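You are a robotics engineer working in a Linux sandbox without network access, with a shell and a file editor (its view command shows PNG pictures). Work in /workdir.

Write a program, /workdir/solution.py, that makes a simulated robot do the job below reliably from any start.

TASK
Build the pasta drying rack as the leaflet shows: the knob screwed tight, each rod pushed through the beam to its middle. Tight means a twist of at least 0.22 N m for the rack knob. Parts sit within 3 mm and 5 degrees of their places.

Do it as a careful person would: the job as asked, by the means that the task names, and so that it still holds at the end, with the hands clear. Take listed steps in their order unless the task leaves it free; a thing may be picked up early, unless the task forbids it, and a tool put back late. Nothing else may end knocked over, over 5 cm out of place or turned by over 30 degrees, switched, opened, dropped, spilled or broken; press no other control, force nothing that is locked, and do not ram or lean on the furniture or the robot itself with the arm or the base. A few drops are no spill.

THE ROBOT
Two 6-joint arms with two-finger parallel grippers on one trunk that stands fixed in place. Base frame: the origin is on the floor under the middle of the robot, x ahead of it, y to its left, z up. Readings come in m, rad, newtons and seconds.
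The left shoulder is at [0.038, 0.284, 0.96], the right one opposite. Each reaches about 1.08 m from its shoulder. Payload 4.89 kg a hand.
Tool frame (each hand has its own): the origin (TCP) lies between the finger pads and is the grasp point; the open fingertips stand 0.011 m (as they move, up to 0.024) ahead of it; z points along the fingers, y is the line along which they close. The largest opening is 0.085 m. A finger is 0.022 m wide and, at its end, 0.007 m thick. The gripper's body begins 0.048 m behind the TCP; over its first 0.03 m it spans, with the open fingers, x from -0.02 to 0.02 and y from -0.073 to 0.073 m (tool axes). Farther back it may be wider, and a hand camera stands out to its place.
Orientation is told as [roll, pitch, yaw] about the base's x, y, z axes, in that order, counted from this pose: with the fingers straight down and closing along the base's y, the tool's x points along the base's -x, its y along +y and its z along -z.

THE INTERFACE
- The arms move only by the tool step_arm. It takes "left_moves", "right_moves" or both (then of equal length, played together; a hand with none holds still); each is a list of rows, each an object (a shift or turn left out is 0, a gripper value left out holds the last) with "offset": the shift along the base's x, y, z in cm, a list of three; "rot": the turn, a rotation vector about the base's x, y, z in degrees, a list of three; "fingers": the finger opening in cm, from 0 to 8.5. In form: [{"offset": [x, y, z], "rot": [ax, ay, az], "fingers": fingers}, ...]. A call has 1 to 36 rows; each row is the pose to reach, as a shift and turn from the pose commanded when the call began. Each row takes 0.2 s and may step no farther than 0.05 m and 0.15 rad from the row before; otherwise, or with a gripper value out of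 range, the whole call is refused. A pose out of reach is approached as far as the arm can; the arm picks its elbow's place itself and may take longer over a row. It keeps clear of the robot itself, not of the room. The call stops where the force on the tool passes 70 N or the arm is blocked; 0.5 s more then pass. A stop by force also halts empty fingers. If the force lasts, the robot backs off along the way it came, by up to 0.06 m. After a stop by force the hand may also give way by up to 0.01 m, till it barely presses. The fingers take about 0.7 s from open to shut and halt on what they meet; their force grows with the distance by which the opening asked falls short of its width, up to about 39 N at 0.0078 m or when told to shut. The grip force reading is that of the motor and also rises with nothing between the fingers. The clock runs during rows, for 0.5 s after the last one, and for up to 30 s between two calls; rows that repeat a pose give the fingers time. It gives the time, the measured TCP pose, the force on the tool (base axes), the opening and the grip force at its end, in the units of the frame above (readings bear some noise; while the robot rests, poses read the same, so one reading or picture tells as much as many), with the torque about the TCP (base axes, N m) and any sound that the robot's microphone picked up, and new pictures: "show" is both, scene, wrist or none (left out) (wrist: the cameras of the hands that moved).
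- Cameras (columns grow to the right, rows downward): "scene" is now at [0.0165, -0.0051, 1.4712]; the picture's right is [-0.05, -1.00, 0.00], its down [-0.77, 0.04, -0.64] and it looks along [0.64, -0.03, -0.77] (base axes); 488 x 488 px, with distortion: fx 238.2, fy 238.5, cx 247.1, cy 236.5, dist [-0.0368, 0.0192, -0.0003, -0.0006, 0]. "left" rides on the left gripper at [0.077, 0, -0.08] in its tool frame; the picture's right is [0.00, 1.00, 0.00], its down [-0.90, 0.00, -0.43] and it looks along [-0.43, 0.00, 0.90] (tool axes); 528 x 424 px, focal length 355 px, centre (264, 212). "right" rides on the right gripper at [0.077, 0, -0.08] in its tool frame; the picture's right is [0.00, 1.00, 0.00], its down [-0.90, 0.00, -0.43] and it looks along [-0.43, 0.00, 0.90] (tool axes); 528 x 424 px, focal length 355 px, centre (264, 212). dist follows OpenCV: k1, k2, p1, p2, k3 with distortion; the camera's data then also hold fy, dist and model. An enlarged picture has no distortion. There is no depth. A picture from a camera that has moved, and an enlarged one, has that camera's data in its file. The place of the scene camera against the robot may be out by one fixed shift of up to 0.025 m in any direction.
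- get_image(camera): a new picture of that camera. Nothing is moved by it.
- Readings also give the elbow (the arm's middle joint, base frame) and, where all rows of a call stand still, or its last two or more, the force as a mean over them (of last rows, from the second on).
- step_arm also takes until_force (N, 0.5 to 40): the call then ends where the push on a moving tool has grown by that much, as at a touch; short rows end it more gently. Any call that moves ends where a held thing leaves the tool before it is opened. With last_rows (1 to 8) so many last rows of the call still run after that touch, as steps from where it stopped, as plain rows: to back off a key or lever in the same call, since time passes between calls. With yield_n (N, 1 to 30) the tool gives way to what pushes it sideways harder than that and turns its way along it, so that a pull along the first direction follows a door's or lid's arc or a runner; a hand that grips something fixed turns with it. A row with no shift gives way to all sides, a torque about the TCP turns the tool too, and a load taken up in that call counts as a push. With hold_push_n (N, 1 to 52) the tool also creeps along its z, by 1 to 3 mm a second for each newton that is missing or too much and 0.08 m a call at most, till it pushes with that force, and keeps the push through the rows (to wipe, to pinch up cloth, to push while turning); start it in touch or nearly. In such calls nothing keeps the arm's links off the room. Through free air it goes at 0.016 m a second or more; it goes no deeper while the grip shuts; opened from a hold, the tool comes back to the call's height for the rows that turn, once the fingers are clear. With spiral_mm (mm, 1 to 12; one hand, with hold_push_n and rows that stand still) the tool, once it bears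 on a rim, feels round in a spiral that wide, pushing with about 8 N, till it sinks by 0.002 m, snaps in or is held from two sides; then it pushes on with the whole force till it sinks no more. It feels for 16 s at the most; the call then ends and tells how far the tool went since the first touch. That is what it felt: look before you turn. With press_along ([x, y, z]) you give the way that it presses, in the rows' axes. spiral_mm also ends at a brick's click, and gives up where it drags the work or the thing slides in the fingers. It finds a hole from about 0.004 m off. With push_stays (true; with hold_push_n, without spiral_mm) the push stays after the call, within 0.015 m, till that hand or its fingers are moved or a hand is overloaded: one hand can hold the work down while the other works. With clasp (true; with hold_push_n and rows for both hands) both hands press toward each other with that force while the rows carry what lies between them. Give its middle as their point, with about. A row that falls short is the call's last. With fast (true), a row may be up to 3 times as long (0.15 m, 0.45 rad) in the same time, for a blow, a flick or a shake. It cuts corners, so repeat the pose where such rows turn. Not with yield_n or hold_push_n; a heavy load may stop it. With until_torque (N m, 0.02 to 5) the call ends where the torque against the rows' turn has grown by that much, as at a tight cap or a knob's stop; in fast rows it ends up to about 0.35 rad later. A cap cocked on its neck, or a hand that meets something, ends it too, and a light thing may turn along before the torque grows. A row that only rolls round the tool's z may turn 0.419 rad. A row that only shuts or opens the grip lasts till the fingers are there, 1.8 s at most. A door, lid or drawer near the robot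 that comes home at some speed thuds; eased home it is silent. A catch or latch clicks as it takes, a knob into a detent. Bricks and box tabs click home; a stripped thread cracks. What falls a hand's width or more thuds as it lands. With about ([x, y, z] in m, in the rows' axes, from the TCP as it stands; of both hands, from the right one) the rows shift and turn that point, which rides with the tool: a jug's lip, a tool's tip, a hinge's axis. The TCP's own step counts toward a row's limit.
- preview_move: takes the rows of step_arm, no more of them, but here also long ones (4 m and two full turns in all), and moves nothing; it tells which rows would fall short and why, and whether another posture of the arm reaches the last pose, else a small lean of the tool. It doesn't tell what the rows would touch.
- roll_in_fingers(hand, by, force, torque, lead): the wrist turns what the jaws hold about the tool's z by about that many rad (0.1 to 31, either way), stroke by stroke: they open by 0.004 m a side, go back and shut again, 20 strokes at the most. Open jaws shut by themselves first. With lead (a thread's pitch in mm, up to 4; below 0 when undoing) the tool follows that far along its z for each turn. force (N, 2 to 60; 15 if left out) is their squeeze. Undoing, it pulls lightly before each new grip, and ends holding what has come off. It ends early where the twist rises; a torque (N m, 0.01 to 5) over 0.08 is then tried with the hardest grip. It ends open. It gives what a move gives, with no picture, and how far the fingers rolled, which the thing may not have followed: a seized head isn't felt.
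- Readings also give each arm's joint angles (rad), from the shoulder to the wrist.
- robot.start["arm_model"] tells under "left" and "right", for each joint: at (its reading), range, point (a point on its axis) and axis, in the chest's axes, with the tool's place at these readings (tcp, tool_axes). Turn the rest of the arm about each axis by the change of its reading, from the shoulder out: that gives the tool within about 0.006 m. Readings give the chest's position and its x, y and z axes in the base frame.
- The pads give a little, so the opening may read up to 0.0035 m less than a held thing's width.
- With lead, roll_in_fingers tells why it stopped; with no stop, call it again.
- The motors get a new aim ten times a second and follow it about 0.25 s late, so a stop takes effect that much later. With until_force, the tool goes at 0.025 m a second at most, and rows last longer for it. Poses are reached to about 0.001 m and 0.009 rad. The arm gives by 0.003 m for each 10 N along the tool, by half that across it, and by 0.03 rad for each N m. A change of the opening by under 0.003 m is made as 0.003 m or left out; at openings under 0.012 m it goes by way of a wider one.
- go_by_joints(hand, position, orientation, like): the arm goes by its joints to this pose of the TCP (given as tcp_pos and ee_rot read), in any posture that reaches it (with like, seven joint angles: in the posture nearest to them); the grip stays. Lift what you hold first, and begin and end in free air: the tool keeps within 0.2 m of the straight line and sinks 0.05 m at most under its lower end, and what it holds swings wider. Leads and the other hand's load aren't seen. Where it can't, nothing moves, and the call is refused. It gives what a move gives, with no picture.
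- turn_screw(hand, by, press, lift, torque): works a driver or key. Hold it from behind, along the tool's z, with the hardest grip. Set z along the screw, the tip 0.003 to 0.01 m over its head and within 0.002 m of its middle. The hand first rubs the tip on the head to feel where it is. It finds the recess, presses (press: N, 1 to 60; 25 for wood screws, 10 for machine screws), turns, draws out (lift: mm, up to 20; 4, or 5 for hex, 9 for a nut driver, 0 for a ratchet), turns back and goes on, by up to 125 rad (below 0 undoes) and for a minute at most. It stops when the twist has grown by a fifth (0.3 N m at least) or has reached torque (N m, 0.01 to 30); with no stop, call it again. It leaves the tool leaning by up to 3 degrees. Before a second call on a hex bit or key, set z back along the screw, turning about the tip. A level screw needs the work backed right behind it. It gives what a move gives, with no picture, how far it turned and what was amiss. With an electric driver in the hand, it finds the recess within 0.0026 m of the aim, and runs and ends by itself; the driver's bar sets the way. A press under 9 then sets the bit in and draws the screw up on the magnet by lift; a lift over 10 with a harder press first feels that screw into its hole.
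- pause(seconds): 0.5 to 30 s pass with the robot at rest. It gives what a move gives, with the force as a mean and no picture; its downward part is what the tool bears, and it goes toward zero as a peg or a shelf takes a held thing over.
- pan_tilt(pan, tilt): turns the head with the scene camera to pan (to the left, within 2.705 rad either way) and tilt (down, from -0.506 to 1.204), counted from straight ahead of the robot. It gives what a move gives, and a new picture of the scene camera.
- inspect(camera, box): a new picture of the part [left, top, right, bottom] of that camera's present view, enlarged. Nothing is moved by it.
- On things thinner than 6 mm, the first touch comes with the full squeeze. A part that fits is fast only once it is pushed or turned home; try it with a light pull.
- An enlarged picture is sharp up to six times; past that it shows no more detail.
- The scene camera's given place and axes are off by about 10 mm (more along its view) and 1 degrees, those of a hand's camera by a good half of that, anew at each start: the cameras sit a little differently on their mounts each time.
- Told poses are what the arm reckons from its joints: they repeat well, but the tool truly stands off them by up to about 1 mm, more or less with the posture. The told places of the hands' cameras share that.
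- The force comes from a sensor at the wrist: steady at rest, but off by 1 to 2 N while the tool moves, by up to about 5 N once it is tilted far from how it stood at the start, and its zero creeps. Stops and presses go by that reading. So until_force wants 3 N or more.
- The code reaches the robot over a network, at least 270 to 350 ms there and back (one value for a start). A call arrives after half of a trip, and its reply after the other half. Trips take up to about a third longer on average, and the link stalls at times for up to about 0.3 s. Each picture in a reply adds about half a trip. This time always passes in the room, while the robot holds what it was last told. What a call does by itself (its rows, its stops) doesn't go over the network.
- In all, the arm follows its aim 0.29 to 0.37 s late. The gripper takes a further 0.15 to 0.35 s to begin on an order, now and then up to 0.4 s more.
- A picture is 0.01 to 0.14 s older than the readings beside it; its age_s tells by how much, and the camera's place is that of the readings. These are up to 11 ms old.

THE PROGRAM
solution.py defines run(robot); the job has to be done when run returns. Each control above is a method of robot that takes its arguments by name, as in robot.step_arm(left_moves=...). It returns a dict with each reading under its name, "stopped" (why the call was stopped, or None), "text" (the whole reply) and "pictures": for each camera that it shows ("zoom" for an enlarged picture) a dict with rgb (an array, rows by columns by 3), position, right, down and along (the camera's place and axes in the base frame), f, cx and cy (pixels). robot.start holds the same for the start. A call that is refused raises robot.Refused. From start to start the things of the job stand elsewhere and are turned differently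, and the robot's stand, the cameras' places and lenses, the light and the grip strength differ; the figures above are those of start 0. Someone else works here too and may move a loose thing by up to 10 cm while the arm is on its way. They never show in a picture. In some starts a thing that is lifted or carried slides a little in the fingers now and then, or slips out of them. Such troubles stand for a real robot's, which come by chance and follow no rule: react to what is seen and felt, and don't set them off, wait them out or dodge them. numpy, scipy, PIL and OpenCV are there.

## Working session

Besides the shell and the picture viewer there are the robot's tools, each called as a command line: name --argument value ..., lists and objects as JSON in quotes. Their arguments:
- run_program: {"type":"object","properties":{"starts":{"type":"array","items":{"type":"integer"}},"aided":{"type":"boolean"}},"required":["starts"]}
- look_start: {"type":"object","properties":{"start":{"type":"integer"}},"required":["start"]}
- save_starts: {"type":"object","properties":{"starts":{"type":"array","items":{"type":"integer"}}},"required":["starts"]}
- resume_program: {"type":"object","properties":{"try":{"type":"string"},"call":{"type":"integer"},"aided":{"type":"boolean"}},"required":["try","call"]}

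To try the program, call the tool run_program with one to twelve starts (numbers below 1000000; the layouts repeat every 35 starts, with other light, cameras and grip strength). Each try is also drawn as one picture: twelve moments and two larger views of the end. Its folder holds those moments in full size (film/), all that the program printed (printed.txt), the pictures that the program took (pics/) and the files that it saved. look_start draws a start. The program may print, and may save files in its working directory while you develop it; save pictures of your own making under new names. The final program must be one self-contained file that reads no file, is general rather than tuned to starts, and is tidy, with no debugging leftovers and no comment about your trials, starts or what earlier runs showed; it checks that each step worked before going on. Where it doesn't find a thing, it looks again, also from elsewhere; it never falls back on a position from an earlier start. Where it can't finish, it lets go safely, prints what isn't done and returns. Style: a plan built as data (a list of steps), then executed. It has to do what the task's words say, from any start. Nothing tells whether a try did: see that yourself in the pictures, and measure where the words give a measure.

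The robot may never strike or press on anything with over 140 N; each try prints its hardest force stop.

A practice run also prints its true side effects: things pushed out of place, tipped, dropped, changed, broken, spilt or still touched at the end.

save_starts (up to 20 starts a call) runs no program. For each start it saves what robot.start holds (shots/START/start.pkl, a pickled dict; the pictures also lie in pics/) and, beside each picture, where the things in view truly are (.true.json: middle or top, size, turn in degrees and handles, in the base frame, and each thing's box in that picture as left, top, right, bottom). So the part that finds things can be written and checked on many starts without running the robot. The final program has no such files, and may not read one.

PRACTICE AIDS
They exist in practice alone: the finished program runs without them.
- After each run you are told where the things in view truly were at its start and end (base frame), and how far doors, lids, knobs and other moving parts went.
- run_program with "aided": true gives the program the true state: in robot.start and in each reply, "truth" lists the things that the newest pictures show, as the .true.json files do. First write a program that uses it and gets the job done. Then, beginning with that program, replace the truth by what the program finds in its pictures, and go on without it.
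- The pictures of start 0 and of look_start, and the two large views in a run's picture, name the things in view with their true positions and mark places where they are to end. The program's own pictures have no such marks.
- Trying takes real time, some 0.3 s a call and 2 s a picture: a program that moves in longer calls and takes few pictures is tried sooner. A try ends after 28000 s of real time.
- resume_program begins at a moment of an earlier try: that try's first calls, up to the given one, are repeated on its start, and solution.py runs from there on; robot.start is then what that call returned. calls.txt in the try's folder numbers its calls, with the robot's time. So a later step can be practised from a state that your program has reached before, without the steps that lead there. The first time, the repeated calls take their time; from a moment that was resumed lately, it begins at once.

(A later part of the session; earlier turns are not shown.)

```bash
cd /workdir; sed -n 1,470p solution.py
```

```text
"""Builds the pasta drying rack: base, post, beam, spacer ring, knob and six rods."""
from collections import namedtuple
from copy import copy
from dataclasses import dataclass
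from itertools import product

import cv2
import numpy as np
from scipy.spatial import ConvexHull
from scipy.spatial.transform import Rotation

# ---------------------------------------------------------------- poses

X, Y, Z = np.eye(3)
inv = np.linalg.inv
norm = np.linalg.norm


def pose(at=(0, 0, 0), axes=np.eye(3)):
    out = np.eye(4)
    out[:3, :3], out[:3, 3] = axes, at
    return out


def shift(x=0.0, y=0.0, z=0.0):
    return pose((x, y, z))


def turn(axis, degrees):
    return pose(axes=cv2.Rodrigues(np.radians(degrees) * np.asarray(axis, float))[0])


def twist(six):
    """The pose with this shift (m) and rotation vector (rad)."""
    return pose(six[:3], cv2.Rodrigues(np.asarray(six[3:], float))[0])


def rotvec(axes):
    return Rotation.from_matrix(axes[:3, :3]).as_rotvec()


def apply(frame, points):
    return np.asarray(points, float) @ frame[:3, :3].T + frame[:3, 3]


def gap(a, b):
    """Distance (m) and angle (degrees) between two poses."""
    return norm(a[:3, 3] - b[:3, 3]), np.degrees(norm(rotvec(a[:3, :3] @ b[:3, :3].T)))


def between(a, b, share):
    axes = cv2.Rodrigues(share * rotvec(b[:3, :3] @ a[:3, :3].T))[0] @ a[:3, :3]
    return pose(a[:3, 3] + share * (b[:3, 3] - a[:3, 3]), axes)


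def heading(vector):
    return np.degrees(np.arctan2(vector[1], vector[0]))


def wrap(degrees, period=360):
    return (degrees + period / 2) % period - period / 2


DOWN = pose(axes=np.diag([-1.0, 1.0, -1.0]))


def hand_pose(at, yaw=0.0, pitch=0.0, roll=0.0):
    """Fingers down at a point; a pitch below zero points them ahead, along the yaw."""
    return pose(at) @ turn(Z, yaw) @ turn(Y, pitch) @ turn(X, roll) @ DOWN


# ---------------------------------------------------------------- pictures

class View:
    """A picture and the pose of the camera that took it."""

    def __init__(self, picture, camera, tool=None, screens=()):
        self.rgb = picture["rgb"].astype(np.float32)
        self.smooth = cv2.GaussianBlur(self.rgb, (0, 0), 0.7)
        self.f = picture["f"]
        self.centre = np.array([picture["cx"], picture["cy"]]) - 0.5
        self.size = np.array(self.rgb.shape[1::-1])
        self.camera, self.tool, self.screens = camera, tool, list(screens)

    def pixels(self, points, frame=np.eye(4)):
        local = apply(inv(self.camera) @ frame, points)
        return self.centre + self.f * local[..., :2] / np.maximum(local[..., 2:], 1e-3)

    def holds(self, pixels, margin=3):
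        return np.all((pixels > margin) & (pixels < self.size - 1 - margin), axis=-1)

    def colours(self, pixels):
        flat = np.asarray(pixels, np.float32).reshape(len(pixels), -1, 2)
        out = cv2.remap(self.smooth, flat, None, cv2.INTER_LINEAR, borderMode=cv2.BORDER_REPLICATE)
        return out.reshape(np.shape(pixels)[:-1] + (3,))

    def behind(self, blocks):
        """The same view, with what these blocks hide left out."""
        out = copy(self)
        out.screens = self.screens + list(blocks)
        return out

    def sees(self, points):
        """Which of these points lie in the picture and behind no screen."""
        return self.holds(self.pixels(points)) & ~hidden(points, self.camera[:3, 3], self.screens)


Block = namedtuple("Block", "frame half")


def block(low, high):
    low, high = np.minimum(low, high), np.maximum(low, high)
    return Block(pose((low + high) / 2), (high - low) / 2)


def placed(frame, blocks, grow=0.0):
    return [Block(frame @ b.frame, b.half + grow) for b in blocks]


def hidden(points, eye, blocks):
    """For each point: does the line of sight pass through one of the blocks?"""
    out = np.zeros(len(points), bool)
    for frame, half in blocks:
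        back = inv(frame)
        start = apply(back, eye)
        way = apply(back, points) - start
        way[np.abs(way) < 1e-9] = 1e-9
        a, b = (-half - start) / way, (half - start) / way
        enter, leave = np.minimum(a, b).max(1), np.maximum(a, b).min(1)
        out |= (enter < leave) & (enter < 1) & (leave > 0)
    return out


# ---------------------------------------------------------------- outlines and their fit

def line(a, b, spacing=0.002, inset=0.0012):
    """Points and tangents along a straight edge, without its very ends."""
    a, b = np.array(a, float), np.array(b, float)
    length = norm(b - a)
    way = (b - a) / length
    inset = min(inset, length / 4)
    steps = np.linspace(inset, length - inset, max(2, int(length / spacing)))
    return np.hstack([a + steps[:, None] * way, np.tile(way, (len(steps), 1))])


def circle(centre, radius, u=X, v=Y, count=28):
    angles = (np.arange(count) + 0.5) * 2 * np.pi / count
    cos, sin = np.cos(angles)[:, None], np.sin(angles)[:, None]
    return np.hstack([np.asarray(centre) + radius * (cos * u + sin * v), cos * v - sin * u])


def square(half, z, spacing=0.002):
    corners = [(half, half, z), (-half, half, z), (-half, -half, z), (half, -half, z)]
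    return np.vstack([line(corners[k - 1], corners[k], spacing) for k in range(4)])


def box_edges(low, high, eye, spacing, bevel=0.0):
    """The edges of a box, rounded by the bevel, that border on a face which the eye sees at not too flat an angle."""
    ends = np.array([low, high], float)
    facing = np.array([ends[0] - eye, eye - ends[1]]) / norm(eye - ends.mean(0))
    out = [np.zeros((0, 6))]
    for along, m, n in product(range(3), (0, 1), (0, 1)):
        i, j = (along + 1) % 3, (along + 2) % 3
        u, v = facing[m, i], facing[n, j]
        if max(u, v) > 0.1:
            crest = np.abs([v, u]) / np.hypot(u, v) if u * v < 0 else np.sqrt([0.5, 0.5])
            edge = ends.copy()
            edge[:, [i, j]] = (ends[m, i], ends[n, j]) - bevel * (1 - crest) * (2 * m - 1, 2 * n - 1)
            out.append(line(*edge, spacing))
    return np.vstack(out)


def flanks(a, b, radius, eye, spacing=0.002):
    """The two lines that bound a cylinder as the eye sees it."""
    a, b = np.array(a, float), np.array(b, float)
    way = (b - a) / norm(b - a)
    toward = eye - a - (eye - a) @ way * way
    cos = min(1.0, radius / norm(toward))
    toward /= norm(toward)
    side = np.cross(way, toward) * np.sqrt(1 - cos ** 2)
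    return np.vstack([line(a + radius * (cos * toward + s * side), b + radius * (cos * toward + s * side), spacing)
                      for s in (1, -1)])


def facing_arc(ring, centre, eye, least=0.15):
    """The part of a circle on a cylinder that looks toward the eye."""
    out, sight = ring[:, :3] - centre, eye - ring[:, :3]
    return ring[np.sum(out * sight, 1) > least * norm(out, axis=1) * norm(sight, axis=1)]


def moved(outline, frame):
    """The outline of a thing that stands at this pose."""
    def moved_outline(eye):
        edges = outline(apply(inv(frame), eye))
        return np.hstack([apply(frame, edges[:, :3]), edges[:, 3:] @ frame[:3, :3].T])
    return moved_outline


Match = namedtuple("Match", "points normals targets weights")


def edge_strength(view, pixels, normals, offsets):
    """How sharply the colour changes across each edge sample, at these offsets from it."""
    along = normals[:, ::-1] * (1, -1)
    grid = (pixels[:, None, None] + offsets[None, :, None, None] * normals[:, None, None]
            + np.array([-1.5, 0, 1.5])[None, None, :, None] * along[:, None, None])
    profile = view.colours(grid).mean(2)
    change = norm(np.gradient(profile, offsets, axis=1), axis=2)
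    return change / (30 + profile.mean((1, 2))[:, None]) * 100


def visible_outline(view, outline, frame):
    """Points of the outline that the view shows, their pixels and their normals in the picture."""
    edges = outline(apply(inv(frame), view.camera[:3, 3]))
    points = edges[:, :3]
    pixels = view.pixels(points, frame)
    along = view.pixels(points + 1e-4 * edges[:, 3:], frame) - pixels
    keep = view.sees(apply(frame, points)) & (norm(along, axis=1) > 1e-9)
    along = along[keep] / norm(along[keep], axis=1)[:, None]
    return points[keep], pixels[keep], along[:, ::-1] * (1, -1)


def match(view, outline, frame, reach):
    """For each outline point the nearest clear edge in the picture, within reach (pixels)."""
    points, pixels, normals = visible_outline(view, outline, frame)
    if not len(points):
        return Match(points, normals, pixels, np.zeros(0))
    offsets = np.arange(-np.ceil(reach) - 1, np.ceil(reach) + 1.1, 0.5)
    strength = edge_strength(view, pixels, normals, offsets)
    inner = strength[:, 1:-1]
    peaks = (inner >= strength[:, :-2]) & (inner > strength[:, 2:]) & (inner > 2.0)
    merit = peaks * np.sqrt(np.minimum(inner, 25)) * np.exp(-0.5 * (offsets[1:-1] / reach) ** 2)
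    best, rows = merit.argmax(1) + 1, np.arange(len(points))
    before, top, after = (strength[rows, best + k] for k in (-1, 0, 1))
    found = offsets[best] + 0.25 * (before - after) / np.minimum(before - 2 * top + after, -1e-6)
    weights = (merit.max(1) > 0) * np.minimum(top / 8, 1)
    return Match(points, normals, pixels + np.clip(found, -reach - 1, reach + 1)[:, None] * normals, weights)


def misses(view, found, frame):
    return np.sum((view.pixels(found.points, frame) - found.targets) * found.normals, 1)


def pixels_per_metre(view, outline, frame):
    points = visible_outline(view, outline, frame)[0]
    return view.f / np.median(apply(inv(view.camera) @ frame, points)[:, 2]) if len(points) else view.f


CLEAR, PLAUSIBLE = 0.85, 0.5


class Fit(namedtuple("Fit", "pose support weakest count")):
    """A pose, the share of its outline that edges back, that share for the least sure direction, and its points."""

    @property
    def quality(self):
        return min(self.support, self.weakest)


def fit(outline, views, guess, freedom, reach=0.003, carriers=None):
    """Moves a pose till its outline lies on the edges in the views.

    freedom is the expected spread of the pose about the guess, along and about its own axes, in m and
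    degrees. With carriers, the pose counts from a frame that stood at these poses for the views.
    """
    spread = np.array(freedom, float) * [1, 1, 1, *[np.pi / 180] * 3]
    free = np.flatnonzero(spread)
    carriers = carriers or [np.eye(4)] * len(views)
    outlines = outline if isinstance(outline, list) else [outline] * len(views)
    scales = [pixels_per_metre(v, o, c @ guess) for v, o, c in zip(views, outlines, carriers)]
    now = guess
    for share in (1, 0.7, 0.45, 0.3, 0.18, 0.1, 0.05, 0.05):
        reaches = [np.clip(share * reach * s, 1.5, 45) for s in scales]
        found = [match(v, o, c @ now, r) for v, o, c, r in zip(views, outlines, carriers, reaches)]
        weights = np.concatenate([m.weights for m in found])
        limits = np.concatenate([np.full(len(m.points), r) for m, r in zip(found, reaches)])
        if np.count_nonzero(weights) < 8:
            return Fit(now, 0.0, 0.0, len(weights))

        def residual(at):
            return np.concatenate([misses(v, m, c @ at) for v, m, c in zip(views, found, carriers)])

        for _ in range(3):
            miss = residual(now)
            slope = np.stack([(residual(now @ twist(1e-5 * np.eye(6)[k])) - miss) / 1e-5 for k in free], 1)
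            trust = weights / (1 + (miss / (0.35 * limits)) ** 2) / (0.7 * limits) ** 2
            away = inv(guess) @ now
            away = np.r_[away[:3, 3], rotvec(away)][free]
            pull = 1 / (spread[free] ** 2 + 4 * away ** 2)
            step = np.zeros(6)
            step[free] = -np.linalg.solve(slope.T @ (slope * trust[:, None]) + np.diag(pull),
                                          slope.T @ (trust * miss) + pull * away)
            now = now @ twist(step)
    backed = np.clip(2 * weights - 0.6, 0, 1) * (np.abs(residual(now)) < 0.8 * limits)
    say = (slope[:, free < 2] / max(scales)) ** 2
    return Fit(now, backed.mean(), np.min((backed @ say + 0.5) / (say.sum(0) + 0.5), initial=1), len(weights))


# ---------------------------------------------------------------- the parts
# Base, beam, spacer and knob count from the middle of their underside, the post from the middle of its foot
# (x toward the stud), a rod from its middle (x along it).

PLATE_HALF, PLATE_TOP, BOSS_HALF, BOSS_TOP, SOCKET_HALF, SOCKET_FLOOR = 0.095, 0.020, 0.032, 0.036, 0.0124, 0.006
POST_HALF, POST_TOP, STUD_TOP, STUD_RADIUS = 0.012, 0.235, 0.277, 0.003
BEAM_HALF, BEAM_SIDE, BEAM_TOP, NOTCH_HALF, NOTCH_DEPTH = 0.14, 0.013, 0.030, 0.0123, 0.006
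HOLES, HOLE_HEIGHT, HOLE_RADIUS, BORE_RADIUS = (0.04, -0.04, 0.08, -0.08, 0.12, -0.12), 0.017, 0.00535, 0.0035
SPACER_RADIUS, SPACER_TOP, SPACER_CHAMFER, SPACER_MOUTH = 0.0125, 0.009, 0.0005, 0.0043
KNOB_RADIUS, KNOB_TOP, KNOB_BORE = 0.017, 0.027, 0.0033
KNOB_PROFILE = [(0.012, 0), (0.012, 0.006), (KNOB_RADIUS, 0.010), (KNOB_RADIUS, 0.023), (0.013, KNOB_TOP)]   # radius, height
ROD_RADIUS, ROD_HALF, BAND_HALF, ROD_CHAMFER, ROD_FLAT = 0.005, 0.1201, 0.013, 0.0025, 0.0034
PLAY = HOLE_RADIUS - ROD_RADIUS
RAIL, RAIL_HALF, RAIL_TOP, BOARD_END, BOARD_TOP = (0.062, 0.078), 0.125, 0.017, 0.121, 0.006


def base_outline(eye):
    return np.vstack([square(PLATE_HALF, PLATE_TOP, 0.005), square(BOSS_HALF, BOSS_TOP, 0.003),
                      square(SOCKET_HALF, BOSS_TOP, 0.0015)])


def post_outline(eye):
    body = box_edges((0, -POST_HALF, -POST_HALF), (POST_TOP, POST_HALF, POST_HALF), eye, 0.002, 0.0009)
    stud = flanks((POST_TOP + 0.002) * X, (STUD_TOP - 0.002) * X, STUD_RADIUS, eye, 0.0007)
    core = block((0.001, -0.011, -0.011), (POST_TOP - 0.001, 0.011, 0.011))
    return np.vstack([body, stud[~hidden(stud[:, :3], eye, [core])]])


def beam_outline(eye):
    edges = box_edges((-BEAM_HALF, -BEAM_SIDE, 0), (BEAM_HALF, BEAM_SIDE, BEAM_TOP), eye, 0.003)
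    out = [edges[(np.abs(edges[:, 0]) > NOTCH_HALF + 0.001) | (edges[:, 2] > NOTCH_DEPTH)]]
    if eye[2] - BEAM_TOP > 0.2 * norm(eye):
        out.append(circle((0, 0, BEAM_TOP), BORE_RADIUS, count=20))
    side = np.sign(eye[1]) * BEAM_SIDE
    if eye[2] < 0.5 * norm(eye):
        notch = [(-NOTCH_HALF, -side, 0), (-NOTCH_HALF, side, 0), (-NOTCH_HALF, side, NOTCH_DEPTH),
                 (NOTCH_HALF, side, NOTCH_DEPTH), (NOTCH_HALF, side, 0), (NOTCH_HALF, -side, 0)]
        lines = [line(a, b, 0.001) for a, b in zip(notch, notch[1:])]
        out += lines if eye[2] < -0.1 * norm(eye) else lines[1:-1]
    if eye[2] < -0.4 * norm(eye):
        out.append(circle((0, 0, NOTCH_DEPTH), BORE_RADIUS, count=20))
    for x in HOLES:
        if abs(eye[1]) - BEAM_SIDE > 0.3 * norm(eye - x * X):
            out.append(circle((x, side, HOLE_HEIGHT), HOLE_RADIUS, X, Z, 28))
    return np.vstack(out)


def spacer_outline(eye):
    bottom, rim = (circle(z * Z, SPACER_RADIUS, count=48) for z in (SPACER_CHAMFER, SPACER_TOP - SPACER_CHAMFER))
    out = [facing_arc(bottom, SPACER_CHAMFER * Z, eye, 0.25)]
    if eye[2] > 0.7 * norm(eye):   # from above, the chamfers don't stand out from the face
        return np.vstack(out + [rim, circle((SPACER_TOP + BORE_RADIUS - SPACER_MOUTH) * Z, BORE_RADIUS)])
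    return np.vstack(out + [facing_arc(rim, SPACER_TOP * Z, eye, 0.25), circle(SPACER_TOP * Z, SPACER_MOUTH),
                            circle(SPACER_TOP * Z, SPACER_RADIUS - SPACER_CHAMFER, count=48)])


def knob_outline(eye):
    radii, heights = np.array(KNOB_PROFILE).T
    out = [circle(z * Z, radius, count=int(3000 * radius)) for radius, z in KNOB_PROFILE] + [circle(0 * Z, KNOB_BORE)]
    if norm(eye[:2]) > 0.4 * norm(eye):
        out += [flanks(heights[k] * Z, heights[k + 1] * Z, radii[k], eye, 0.001) for k in (0, 2)]
    edges = np.vstack(out)
    sight = eye - edges[:, :3]
    rays = edges[:, None, :3] + np.arange(0.0015, 0.04, 0.002)[:, None] * (sight / norm(sight, axis=1)[:, None])[:, None]
    inside = norm(rays[..., :2], axis=-1) < np.interp(rays[..., 2], heights, radii, 0, 0)
    return edges[~inside.any(1)]


def rod_outline(eye):
    end = ROD_HALF - ROD_CHAMFER
    out = [flanks(-end * X, end * X, ROD_RADIUS, eye, 0.004)]
    ring = circle((0, 0, 0), 1, Y, Z, 40)[:, :3]
    upper = ring @ eye - ROD_RADIUS > 0.4 * norm(eye[1:])
    for side in (1, -1):
        band, rim, flat = (circle(side * x * X, radius, Y, Z, 40)
                           for x, radius in ((BAND_HALF, ROD_RADIUS), (end, ROD_RADIUS), (ROD_HALF, ROD_FLAT)))
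        sight = eye - flat[:, :3]
        chamfer = np.sum((ring * ROD_CHAMFER + side * (ROD_RADIUS - ROD_FLAT) * X) * sight, 1) > 0
        out += [band[upper], rim[upper & ~chamfer], flat[chamfer | (side * sight[:, 0] > 0.1 * norm(sight[0]))]]
    return np.vstack(out)


def rest_outline(eye):
    out = [line((side * x, -RAIL_HALF, RAIL_TOP), (side * x, RAIL_HALF, RAIL_TOP), 0.005) for side in (1, -1) for x in RAIL]
    for side in (1, -1):
        out.append(line((-RAIL[0], side * BOARD_END, BOARD_TOP), (RAIL[0], side * BOARD_END, BOARD_TOP), 0.005))
        out += [line((s * RAIL[0], side * RAIL_HALF, RAIL_TOP), (s * RAIL[1], side * RAIL_HALF, RAIL_TOP)) for s in (1, -1)]
    return np.vstack(out)


def upright_block(half_x, half_y, bottom, top):
    return block((-half_x, -half_y, bottom), (half_x, half_y, top))


def lying_block(half, start, end):
    return block((start, -half, -half), (end, half, half))


@dataclass(eq=False)
class Kind:
    name: str
    outline: object
    blocks: list
    width: float    # between the fingers
    level: float    # of its own frame over the table
    period: float   # the degrees after which it looks the same; 0 if it is round


BASE = Kind("base", base_outline, [upright_block(PLATE_HALF, PLATE_HALF, 0, PLATE_TOP),
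                                   upright_block(BOSS_HALF, BOSS_HALF, PLATE_TOP, BOSS_TOP)], 2 * BOSS_HALF, 0, 90)
POST = Kind("post", post_outline, [lying_block(POST_HALF, 0, POST_TOP), lying_block(STUD_RADIUS, POST_TOP, STUD_TOP)],
            2 * POST_HALF, POST_HALF, 360)
BEAM = Kind("beam", beam_outline, [upright_block(BEAM_HALF, BEAM_SIDE, 0, BEAM_TOP)], 2 * BEAM_SIDE, 0, 180)
SPACER = Kind("spacer ring", spacer_outline, [upright_block(0.012, 0.012, 0, SPACER_TOP)], 2 * SPACER_RADIUS, 0, 0)
KNOB = Kind("knob", knob_outline, [upright_block(0.016, 0.016, 0, KNOB_TOP)], 2 * KNOB_RADIUS, 0, 0)
ROD = Kind("rod", rod_outline, [lying_block(ROD_RADIUS, -ROD_HALF, ROD_HALF)], 2 * ROD_RADIUS, ROD_RADIUS, 180)
REST = Kind("rod rest", rest_outline,
            [block((side * RAIL[0], -RAIL_HALF, 0), (side * RAIL[1], RAIL_HALF, RAIL_TOP)) for side in (1, -1)]
            + [block((-RAIL[0], side * 0.095, 0), (RAIL[0], side * 0.131, BOARD_TOP)) for side in (1, -1)], 0, 0, 180)
KINDS = (BASE, REST, BEAM, POST, ROD, KNOB, SPACER)


# ---------------------------------------------------------------- the gripper

OPEN = 0.085
PAD_HALF, PAD_LENGTH, PAD_THICK, PAD_CORNER, PAD_RUBBER = 0.011, 0.0376, 0.00667, 0.0048, 0.00157
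NOMINAL_MOUNT = shift(0.077, 0, -0.0795) @ turn(Y, -25.45) @ turn(Z, 90)


def fingertip(opening):
    """How far the fingertips stand ahead of the TCP; they swing on an arc as they close."""
    return np.sqrt(0.05643 ** 2 - (opening / 2 - 0.00595) ** 2) - 0.0316


def pad_outline(opening):
    def outline(eye):
        out = []
        tip = fingertip(opening)
        corner = np.array([PAD_HALF - PAD_CORNER, 0, tip - PAD_CORNER])
        for side in (1, -1):
            def at(x, outward, back):
                return x, side * (opening / 2 + 0.00013 + outward), tip - back

            crest = flanks(corner + Y * side * (opening / 2 + 0.001), corner + Y * side * (opening / 2 + 0.0065),
                           PAD_CORNER, eye, 0.0004)
            out += [crest[crest[:, 2] > corner[2]],
                    line(at(-PAD_HALF, 0, 0.006), at(-PAD_HALF, 0, 0.036), 0.001),
                    line(at(-0.006, 0, 0), at(0.006, 0, 0), 0.001),
                    line(at(-PAD_HALF, 0, PAD_LENGTH), at(-PAD_HALF, 0.0024, PAD_LENGTH), 0.0005),
                    line(at(PAD_HALF, 0.002, PAD_LENGTH), at(PAD_HALF, PAD_THICK, PAD_LENGTH), 0.0004),
                    line(at(PAD_HALF, PAD_THICK, 0.005), at(PAD_HALF, PAD_THICK, 0.036), 0.001),
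                    line(at(PAD_HALF, PAD_RUBBER, 0.005), at(PAD_HALF, PAD_RUBBER, 0.036), 0.001)]
        return np.vstack(out)
    return outline


def finger_screens(opening):
    """Blocks that cover the fingers in a picture."""
    tip, inner = fingertip(opening), opening / 2 - 0.0006
    return [block((-x, side * inner, back), (x, side * (inner + thick), front)) for side in (1, -1)
            for x, thick, back, front in ((0.0118, 0.0085, -0.03, tip + 0.0008), (0.009, 0.018, -0.04, tip - 0.005),
                                          (0.021, 0.04, -0.07, tip - 0.036))]


def hand_balls(opening):
    """Centres and radii of balls that fill the hand, in the tool frame."""
    tip, half = fingertip(opening), opening / 2
    balls = [(0, 0, -0.075, 0.027), (0, 0, -0.11, 0.042), (0, 0, -0.15, 0.042), (0, 0, -0.19, 0.046),
             (0, 0, -0.242, 0.062), (0.077, 0, -0.09, 0.03), (0.045, 0, -0.11, 0.025)]
    for side in (1, -1):
        balls += [(x, side * (half + 0.0035), tip - back, 0.0035) for x in (-0.007, 0, 0.007) for back in (0.004, 0.01)]
        balls += [(x, side * (half + 0.007), tip - 0.021, 0.007) for x in (-0.005, 0.005)]
```

```bash
cd /workdir; sed -n 471,920p solution.py
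```

```text
        balls += [(0, side * (half + 0.011), tip - 0.04, 0.013), (0, side * (half / 2 + 0.032), -0.062, 0.021)]
    return np.array(balls)


def carried(frames, balls):
    """The balls at each of these poses."""
    centres = np.einsum("...ij,bj->...bi", frames[..., :3, :3], balls[:, :3]) + frames[..., None, :3, 3]
    return np.concatenate([centres, np.broadcast_to(balls[:, 3:], centres.shape[:-1] + (1,))], -1)


def clearance(balls, blocks):
    """The least distance between any of the balls and any of the blocks."""
    least = np.full(balls.shape[:-2], np.inf)
    for frame, half in blocks:
        out = np.abs((balls[..., :3] - frame[:3, 3]) @ frame[:3, :3]) - half
        apart = norm(np.maximum(out, 0), axis=-1) + np.minimum(out.max(-1), 0) - balls[..., 3]
        least = np.minimum(least, apart.min(-1))
    return least


def fill(blocks, spacing=0.015):
    """Points (balls of no size) over the faces of the blocks."""
    out = []
    for frame, half in blocks:
        grid = np.stack(np.meshgrid(*[np.linspace(-h, h, 2 + int(2 * h / spacing)) for h in half]), -1).reshape(-1, 3)
        out.append(apply(frame, grid))
    return np.pad(np.vstack(out), ((0, 0), (0, 1)))


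def edge_maps(view, blur):
    """For each of eight directions, how much edge across it lies near each pixel."""
    image = np.log(20 + cv2.GaussianBlur(view.rgb, (0, 0), 1.2))
    dx, dy = (cv2.Sobel(image, cv2.CV_32F, *way) / 8 for way in ((1, 0), (0, 1)))
    return np.stack([cv2.GaussianBlur(np.minimum(norm(dx * float(np.cos(a)) + dy * float(np.sin(a)), axis=2), 0.05), (0, 0), blur)
                     for a in np.arange(8) * np.pi / 8])


def sweep(views, outline, frame, candidates, blur, count, most=400):
    """Of the candidate moves of a pose, so many unlike ones that bring its outline nearest to edges in the views."""
    def pixels(view, points, moves):
        local = (inv(view.camera) @ frame @ moves).astype(np.float32)
        seen = points.astype(np.float32) @ local[:, :3, :3].transpose(0, 2, 1) + local[:, None, :3, 3]
        return np.round(view.centre + view.f * seen[..., :2] / np.maximum(seen[..., 2:], 1e-3)).astype(int)

    merits, samples = np.zeros(len(candidates)), []
    for view in views:
        points, _, normals = (part[::1 + len(part) // most] for part in visible_outline(view, outline, frame))
        which = np.round(np.arctan2(normals[:, 1], normals[:, 0]) / np.pi * 8).astype(int) % 8
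        maps = np.pad(edge_maps(view, blur), ((0, 0), (0, 1), (0, 1)))
        for first in range(0, len(candidates), 1000):
            at = np.clip(pixels(view, points, candidates[first:first + 1000]), -1, view.size)
            merits[first:first + 1000] += maps[which, at[..., 1], at[..., 0]].sum(1)
        samples.append((view, points, normals))
    best = candidates[np.argsort(-merits)[:3000]]
    across, chosen = np.hstack([np.sum(pixels(view, points, best) * normals, -1) for view, points, normals in samples]), []
    while across.size and len(chosen) < count:
        chosen.append(frame @ best[0])
        unlike = np.mean(np.abs(across - across[0]), 1) >= 1.5 * blur
        best, across = best[unlike], across[unlike]
    return chosen


def lattice(*ranges):
    """Poses on a grid: for each of x, y, z (m) and the turns about them (degrees) a half range and a step."""
    ranges = list(ranges) + [None] * (6 - len(ranges))
    axes = [np.zeros(1) if r is None else np.arange(-round(r[0] / r[1]), round(r[0] / r[1]) + 1) * r[1] for r in ranges]
    grid = np.stack(np.meshgrid(*axes), -1).reshape(-1, 6)
    out = np.tile(np.eye(4), (len(grid), 1, 1))
    out[:, :3, 3], out[:, :3, :3] = grid[:, :3], Rotation.from_rotvec(np.radians(grid[:, 3:])).as_matrix()
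    return out


def track(outline, views, guess, freedom, reach, moves, carriers=None):
    """Like fit, but where the outline isn't clearly at the guess, it is also sought at these moves of it."""
    def merit(fitted):
        return (fitted.support + fitted.weakest) * min(1, fitted.count / max(1, 0.85 * fits[0].count))

    fits = [fit(outline, views, guess, freedom, reach, carriers)]
    if fits[0].quality < CLEAR:
        carrier = carriers[0] if carriers else np.eye(4)
        blur = np.clip(0.0007 * pixels_per_metre(views[0], outline, carrier @ guess), 1.5, 10)
        starts = [inv(carrier) @ start for start in sweep(views[:1], outline, carrier @ guess, moves, blur, 8)]
        fits += [fit(outline, views, start, freedom, reach, carriers) for start in starts]
        fits.append(fit(outline, views, max(fits, key=merit).pose, freedom, reach / 2, carriers))
    return max(fits, key=merit)


def find_mount(shots):
    """The camera's pose on the hand, from pictures of the empty fingers: (picture, opening) pairs."""
    views = [View(picture, NOMINAL_MOUNT) for picture, _ in shots]
    outlines = [pad_outline(opening) for _, opening in shots]
    (tool,) = sweep(views[:1], lambda eye: outlines[0](eye)[::2], np.eye(4), lattice(*[(0.024, 0.0015)] * 3), 2.0, 1)
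    fitted = fit(outlines[0], views[:1], tool, (0.01, 0.01, 0.01, 1, 1, 1), 0.002)
    fitted = fit(outlines, views, fitted.pose, (0.01, 0.01, 0.01, 1, 1, 1), 0.0007)
    return inv(fitted.pose) @ NOMINAL_MOUNT, fitted.support


PINCH = shift(z=0.015)   # where the pads bear on a thing, in the tool's frame


def find_grip(kind, grip, views):
    """How a held thing has moved from this pose in the tool's frame: it may slide between the pads or swing about them."""
    def sought(swing):
        return track(moved(kind.outline, grip), views, PINCH @ turn(Y, swing) @ inv(PINCH), (0.002, 0.0003, 0.002, 0.3, 2, 0.3),
                     0.002, slides, [view.tool for view in views])

    def merit(fitted):
        return fitted.quality * min(1, fitted.count / max(1, first.count)) ** 0.5 - 0.1 * (fitted is not first)

    slides = lattice((0.012, 0.0015), None, (0.012, 0.0015), None, (12, 1.5), (2, 2) if kind is ROD else None)
    best = first = sought(0)
    for swing in (18, -18, 36, -36, 54, -54, 72, -72, 90, -90):
        if best.quality > 0.8:
            break
        other = sought(swing)
        if other.count > 30:
            best = max(best, other, key=merit)
    return best


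# ---------------------------------------------------------------- the arms

def spun(vectors, axis, angles):
    """Vectors turned about an axis, each by its angle."""
    cos, sin = np.cos(angles)[..., None], np.sin(angles)[..., None]
    return vectors * cos + np.cross(axis, vectors) * sin + axis * (vectors @ axis)[..., None] * (1 - cos)


def angle_about(axis, a, b):
    return np.arctan2(np.cross(a, b) @ axis, np.sum(a * b, -1) - (a @ axis) * (b @ axis))


class Arm:
    """The joints of one arm: from angles to poses, and back in the posture in which it starts."""

    def __init__(self, model, chest):
        self.joints = [k for k, axis in enumerate(model["axis"]) if norm(axis) > 0.5]
        self.zero, limits, points, axes = (np.array(model[key])[self.joints] for key in ("at", "range", "point", "axis"))
        self.low, self.high = (limits + (0.04, -0.04)).T
        self.low[2], self.low[4], self.high[4] = 0.17, 0.27, np.pi - 0.27
        self.points, self.axes = points + chest, axes / norm(axes, axis=1)[:, None]
        self.tool = pose(model["tcp"] + np.array(chest), np.array(model["tool_axes"]).T)
        p, a = self.points, self.axes
        self.wrist = p[5] + (p[4] - p[5]) @ a[5] * a[5]
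        links = [(2, p[2], p[3], 8), (3, p[3], p[4] + 0.1 * (p[4] - p[3]), 3), (4, p[4], self.wrist, 3)]
        self.links = [(k, np.pad(np.linspace(start, end, count), ((0, 0), (0, 1)), constant_values=0.058))
                      for k, start, end, count in links]

    def follow(self, angles):
        """The tool's poses at these rows of joint angles, and balls that fill the forearm and the wrist."""
        frames = [np.eye(4)]
        for point, axis, change in zip(self.points, self.axes, (angles - self.zero).T):
            joint = np.tile(np.eye(4), (len(angles), 1, 1))
            joint[:, :3, :3] = Rotation.from_rotvec(change[:, None] * axis).as_matrix()
            joint[:, :3, 3] = point - joint[:, :3, :3] @ point
            frames.append(frames[-1] @ joint)
        return frames[-1] @ self.tool, np.concatenate([carried(frames[k + 1], balls) for k, balls in self.links], 1)

    def solve(self, tools):
        """Joint angles for each of the tool's poses, and whether the arm reaches it."""
        p, a = self.points, self.axes
        up, across = a[0], a[1]
        change = np.asarray(tools) @ inv(self.tool)
        wrist = change[:, :3, :3] @ self.wrist + change[:, :3, 3] - p[0]
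        aside = across @ (self.wrist - p[0]) / norm(np.cross(wrist, up), axis=1)
        side = np.sign(angle_about(up, self.wrist - p[0], across))
        first = angle_about(up, across, wrist) + side * np.arccos(np.clip(aside, -1, 1))
        wrist, last_axis, mark = (spun(v, up, -first) for v in (wrist, change[:, :3, :3] @ a[5], change[:, :3, :3] @ a[4]))
        pitch = angle_about(across, a[4], np.cross(across, last_axis) * np.sign(np.cross(across, a[5]) @ a[4]))
        span = wrist + p[0] - spun(self.wrist - p[3], across, pitch) - p[1]
        upper, fore, span = (v - (v @ across)[..., None] * across for v in (p[2] - p[1], p[3] - p[2], span))
        cos = (np.sum(span ** 2, 1) - upper @ upper - fore @ fore) / (2 * norm(upper) * norm(fore))
        bend = angle_about(across, upper, fore)
        third = np.sign(bend) * np.arccos(np.clip(cos, -1, 1)) - bend
        second = angle_about(across, upper + spun(fore, across, third), span)
        fifth = angle_about(a[4], a[5], spun(last_axis, across, -pitch))
        sixth = angle_about(a[5], a[4], spun(spun(mark, across, -pitch), a[4], -fifth))
        turns = [first, second, third * (a[2] @ across), (pitch - second - third) * (a[3] @ across), fifth, sixth]
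        angles = self.low + (self.zero + np.stack(turns, 1) - self.low) % (2 * np.pi)
        return angles, np.all(angles <= self.high, 1) & (np.abs(cos) < 1)


def find_route(start, goal, free):
    """Joint angles from start to goal, by way of places in between where the straight way isn't free."""
    if free(start, goal):
        return [start, goal]
    chance = np.random.default_rng(0)
    trees = [[start]], [[goal]]
    for attempt in range(500):
        spread = (0.1 + attempt / 400) * np.array([0.6, 0.8, 1.2, 1.2, 0.6, 0.8])
        via = start + chance.uniform(-0.1, 1.1) * (goal - start) + chance.normal(size=6) * spread
        if not free(via, via):
            continue
        links = []
        for tree in trees:
            nearest = sorted(tree, key=lambda way: norm(way[-1] - via) + 0.2 * len(way))[:4]
            links.append(next((way + [via] for way in nearest if free(way[-1], via)), None))
        if all(links):
            way, short = links[0] + links[1][-2::-1], [0]
            while short[-1] < len(way) - 1:
                short.append(next(k for k in range(len(way) - 1, short[-1], -1)
                                  if k == short[-1] + 1 or free(way[short[-1]], way[k])))
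            return [way[k] for k in short]
        for tree, link in zip(trees, links):
            if link:
                tree.append(link)
    return None


class Trouble(Exception):
    """Something didn't go as it should."""


@dataclass(eq=False)
class Thing:
    kind: Kind
    pose: np.ndarray

    def blocks(self, grow=0.0):
        return placed(self.pose, self.kind.blocks, grow)


def camera_pose(picture):
    axes = np.array([picture["right"], picture["down"], picture["along"]]).T
    return pose(picture["position"], Rotation.from_matrix(axes).as_matrix())


def steps_between(a, b, step):
    distance, angle = gap(a, b)
    count = int(max(distance / step, angle / min(6.0, 300 * step))) + 1
    return [between(a, b, (k + 1) / count) for k in range(count)]


TRUNK = block((-0.3, -0.36, 0), (0.2, 0.36, 1.6))


class Hand:
    """One arm with its gripper and camera. Its poses count as the camera's told place has them."""

    def __init__(self, robot, readings, side):
        self.robot, self.readings, self.side = robot, readings, side
        self.arm = Arm(readings["arm_model"][side], readings["chest position"])
        self.lens, self.mount, self.offset, self.aim = None, NOMINAL_MOUNT, np.eye(4), self.told
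        self.held = None      # the kind of thing in the fingers
        self.grip = None      # its pose in the tool's frame
        self.home = None      # the place that it was taken from
        self.way_out = None   # the pose to draw back to from close work
        self.steadying = False   # it holds the post of the rack
        self.in_vain = []     # poses at which it failed to take a thing

    def call(self, control, **arguments):
        reply = getattr(self.robot, control)(**arguments)
        self.readings.update(reply)
        return reply

    def read(self, name):
        return np.array(self.readings[f"{self.side}_{name}"])

    @property
    def told(self):
        return pose(self.read("tcp_pos"), Rotation.from_euler("xyz", self.read("ee_rot")).as_matrix()) @ DOWN

    @property
    def tool(self):
        return self.told @ self.offset

    @property
    def target(self):
        return self.aim @ self.offset

    @property
    def opening(self):
        return float(np.clip(self.read("opening"), 0, OPEN))

    @property
    def angles(self):
        return self.read("joint angles")[self.arm.joints]

    def load(self, tool, grow=0.0):
        """The blocks of the held thing, with the tool at this pose."""
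        return placed(tool @ self.grip, self.held.blocks, grow) if self.held else []

    def blocks(self, angles):
        """Blocks round this arm, for the other one to keep away from."""
        (tool,), (balls,) = self.arm.follow(angles[None])
        hand = [block((-0.045, -0.045, -0.25), (0.1, 0.045, -0.07)), block((-0.02, -0.075, -0.08), (0.02, 0.075, 0.024))]
        return [Block(pose(ball[:3]), np.full(3, 0.055)) for ball in balls] + placed(tool, hand)

    def room(self, angles, opening, blocks, load=()):
        """How far arm, hand and load keep from the blocks and from the robot itself at each row of joint angles."""
        tools, arm = self.arm.follow(angles)
        hand = carried(tools, np.vstack([hand_balls(opening), *load]))
        apart = norm(hand[:, 5:, None, :3] - arm[:, None, :8, :3], axis=-1) - hand[:, 5:, None, 3]
        return np.min([clearance(np.concatenate([arm, hand], 1), blocks), apart.min((1, 2)) - 0.04, clearance(hand, [TRUNK])], 0)

    def effort(self, tools, opening, blocks, margin=0.002):
        """How awkward each of these poses is for the arm; endless where it lacks the reach or the room."""
        angles, _ = self.arm.solve(tools)
        slack = np.minimum(angles - self.arm.low, self.arm.high - angles).min(1)
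        good = slack > 0.15
        if good.any():
            good[good] = self.room(angles[good], opening, blocks) > margin
        return np.where(good, 0.3 * np.abs(angles[:, 5]) + 2 * np.maximum(0.5 - slack, 0), np.inf)

    def play(self, tools, opening=None, **options):
        """Takes the tool through these poses, a row each. Returns why it stopped short, if it did."""
        for first in range(0, len(tools), 26):
            way = [tool @ inv(self.offset) for tool in tools[first:first + 26]]
            rows = [{"offset": (100 * (to[:3, 3] - self.aim[:3, 3])).tolist(),
                     "rot": np.degrees(rotvec(to @ inv(self.aim))).tolist()} for to in way]
            if opening is not None:
                rows[0]["fingers"] = 100 * opening
            stopped = self.call("step_arm", **{f"{self.side}_moves": rows}, **options)["stopped"]
            if stopped:
                fine = [p for a, b in zip([self.aim] + way, way) for p in steps_between(a, b, 0.0002)]
                self.aim = min(fine, key=lambda p: norm(p[:3, 3] - self.read("tcp_pos")))
            else:
                self.aim = way[-1]
            distance, angle = gap(self.aim, self.told)
            if distance > 0.012 or angle > 4:
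                self.aim, stopped = self.told, stopped or "fell short"
            self.check_load()
            if stopped:
                return stopped
        return None

    def straight(self, goal, step=0.02, rest=0, **options):
        """Goes straight to a pose, or from each to the next of several."""
        way = [self.target, *np.reshape(goal, (-1, 4, 4))]
        return self.play([p for a, b in zip(way, way[1:]) for p in steps_between(a, b, step)] + way[-1:] * rest, **options)

    def glide(self, goal, step=0.02, rest=0, opening=None):
        """The same through free air."""
        stopped = self.straight(goal, step, rest, opening=opening)
        if stopped:
            raise Trouble(f"the {self.side} hand was stopped: {stopped}")

    def travel(self, goal, blocks, opening=None):
        """Goes to a pose by a way that keeps clear of the blocks."""
        (end,), (reached,) = self.arm.solve([goal])
        if not reached:
            raise Trouble(f"the {self.side} arm doesn't reach there")
        load = fill(self.load(np.eye(4)), 0.025) if self.held else ()
        widest = max(self.opening, opening or 0)
        start = self.angles
        least = self.room(np.array([start, end]), widest, blocks, load) - 0.002
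        if least[1] < -0.005:
            raise Trouble(f"there is no room for the {self.side} hand")

        def spaced(a, b):
            return np.linspace(a, b, 2 + int(norm(b - a) / 0.02))

        def free(a, b):
            angles = spaced(a, b)
            needed = np.minimum(least[0] + 0.05 * norm(angles - start, axis=1), least[1] + 0.05 * norm(angles - end, axis=1))
            return (np.all((angles >= np.minimum(self.arm.low, start)) & (angles <= np.maximum(self.arm.high, start)))
                    and np.all(self.room(angles, widest, blocks, load) > np.minimum(needed, 0.03)))

        way = find_route(start, end, free)
        if way is None:
            raise Trouble(f"the {self.side} arm finds no way")
        rows = []
        for a, b in zip(way, way[1:]):
            tools = self.arm.follow(spaced(a, b))[0]
            spans = np.array([gap(p, q) for p, q in zip(tools, tools[1:])]) / (0.035, 6.0)
            count = int(spans.max() * len(spans)) + 1
            rows += [*self.arm.follow(np.linspace(a, b, count + 1)[1:])[0], tools[-1]]
        self.way_out = None
        stopped = self.play(rows[:-2] + [goal] * 3, opening)
        self.aim = self.told
        if stopped:
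            raise Trouble(f"the {self.side} arm was stopped on its way: {stopped}")

    def settle(self, goal, point, way):
        """Comes up to the goal along this way, and again with a better aim till this point of the tool is on its line."""
        for _ in range(4):
            self.play(steps_between(self.target, pose(-0.007 * way) @ goal, 0.02) + [pose(-0.0035 * way) @ goal, goal, goal])
            miss = apply(goal, point) - apply(self.tool, point)
            miss -= (miss @ way) * way
            if not 0.0003 < norm(miss) < 0.005:
                break
            self.aim = pose(-0.9 * miss) @ self.aim

    def set_fingers(self, opening):
        self.call("step_arm", **{f"{self.side}_moves": [{"fingers": 100 * opening}]})

    def check_load(self):
        if self.held and self.opening < self.held.width - 0.006:
            name, self.held = self.held.name, None
            raise Trouble(f"the {name} slipped out of the fingers")

    def let_go(self, opening):
        """Opens the fingers and draws them back."""
        self.held, self.steadying = None, False
        self.set_fingers(opening)
        self.aim = self.told
        self.way_out = self.target @ shift(z=-0.06)
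        self.glide(self.way_out)

    def picture(self, box=None):
        if box is None:
            return self.call("get_image", camera=self.side)["pictures"][self.side]
        return self.call("inspect", camera=self.side, box=[int(b) for b in box])["pictures"]["zoom"]

    def calibrate(self):
        """Finds how the camera sits on the hand, from pictures of the empty fingers."""
        shots = []
        for opening, close_up in ((0.06, False), (0.04, True), (0.025, True), (OPEN, False)):
            self.call("step_arm", **{f"{self.side}_moves": [{"fingers": 100 * opening}] * 7})
            if not shots:
                self.lens = self.picture()
            height, width = self.lens["rgb"].shape[:2]
            box = (width / 4, height / 2, 3 * width / 4, height) if close_up else None
            shots.append((self.picture(box) if shots else self.lens, self.opening))
        self.mount, support = find_mount(shots)
        return support > PLAUSIBLE

    def look(self, blocks=None):
        """A view from the hand's camera; if blocks are given, enlarged to just hold them."""
        box = None
        if blocks:
            whole = View(self.lens, self.tool @ self.mount)
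            pixels = np.clip(whole.pixels(fill(blocks, 0.05)[:, :3]), 0, whole.size)
            share = np.clip(np.max((pixels.max(0) - pixels.min(0) + 12) / whole.size), 0.2, 1)
            corner = np.clip((pixels.max(0) + pixels.min(0) - share * whole.size) / 2, 0, (1 - share) * whole.size)
            box = np.r_[corner, corner + share * whole.size] if share < 0.9 else None
        picture = self.picture(box)
        tool = camera_pose(picture) @ inv(NOMINAL_MOUNT)
        self.offset = inv(self.told) @ tool
        return View(picture, tool @ self.mount, tool, placed(tool, finger_screens(self.opening)))

    def regard(self, *views):
        """Measures how the held thing sits in the fingers."""
        fitted = find_grip(self.held, self.grip, views or [self.look(self.load(self.tool, 0.006))])
        if fitted.quality > PLAUSIBLE:
            self.grip = fitted.pose @ self.grip
        return fitted.quality > PLAUSIBLE


# ---------------------------------------------------------------- finding things on the table

CELL = 0.003
FAR = 1.02   # nothing is put down beyond this, where the leaflet and other things stand
GRID = np.stack(np.meshgrid(np.arange(0.45, 1.16, CELL), np.arange(-0.75, 0.75, CELL), indexing="ij"), -1)


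def corners(blocks):
    return fill(blocks, 1.0)[:, :3]
```

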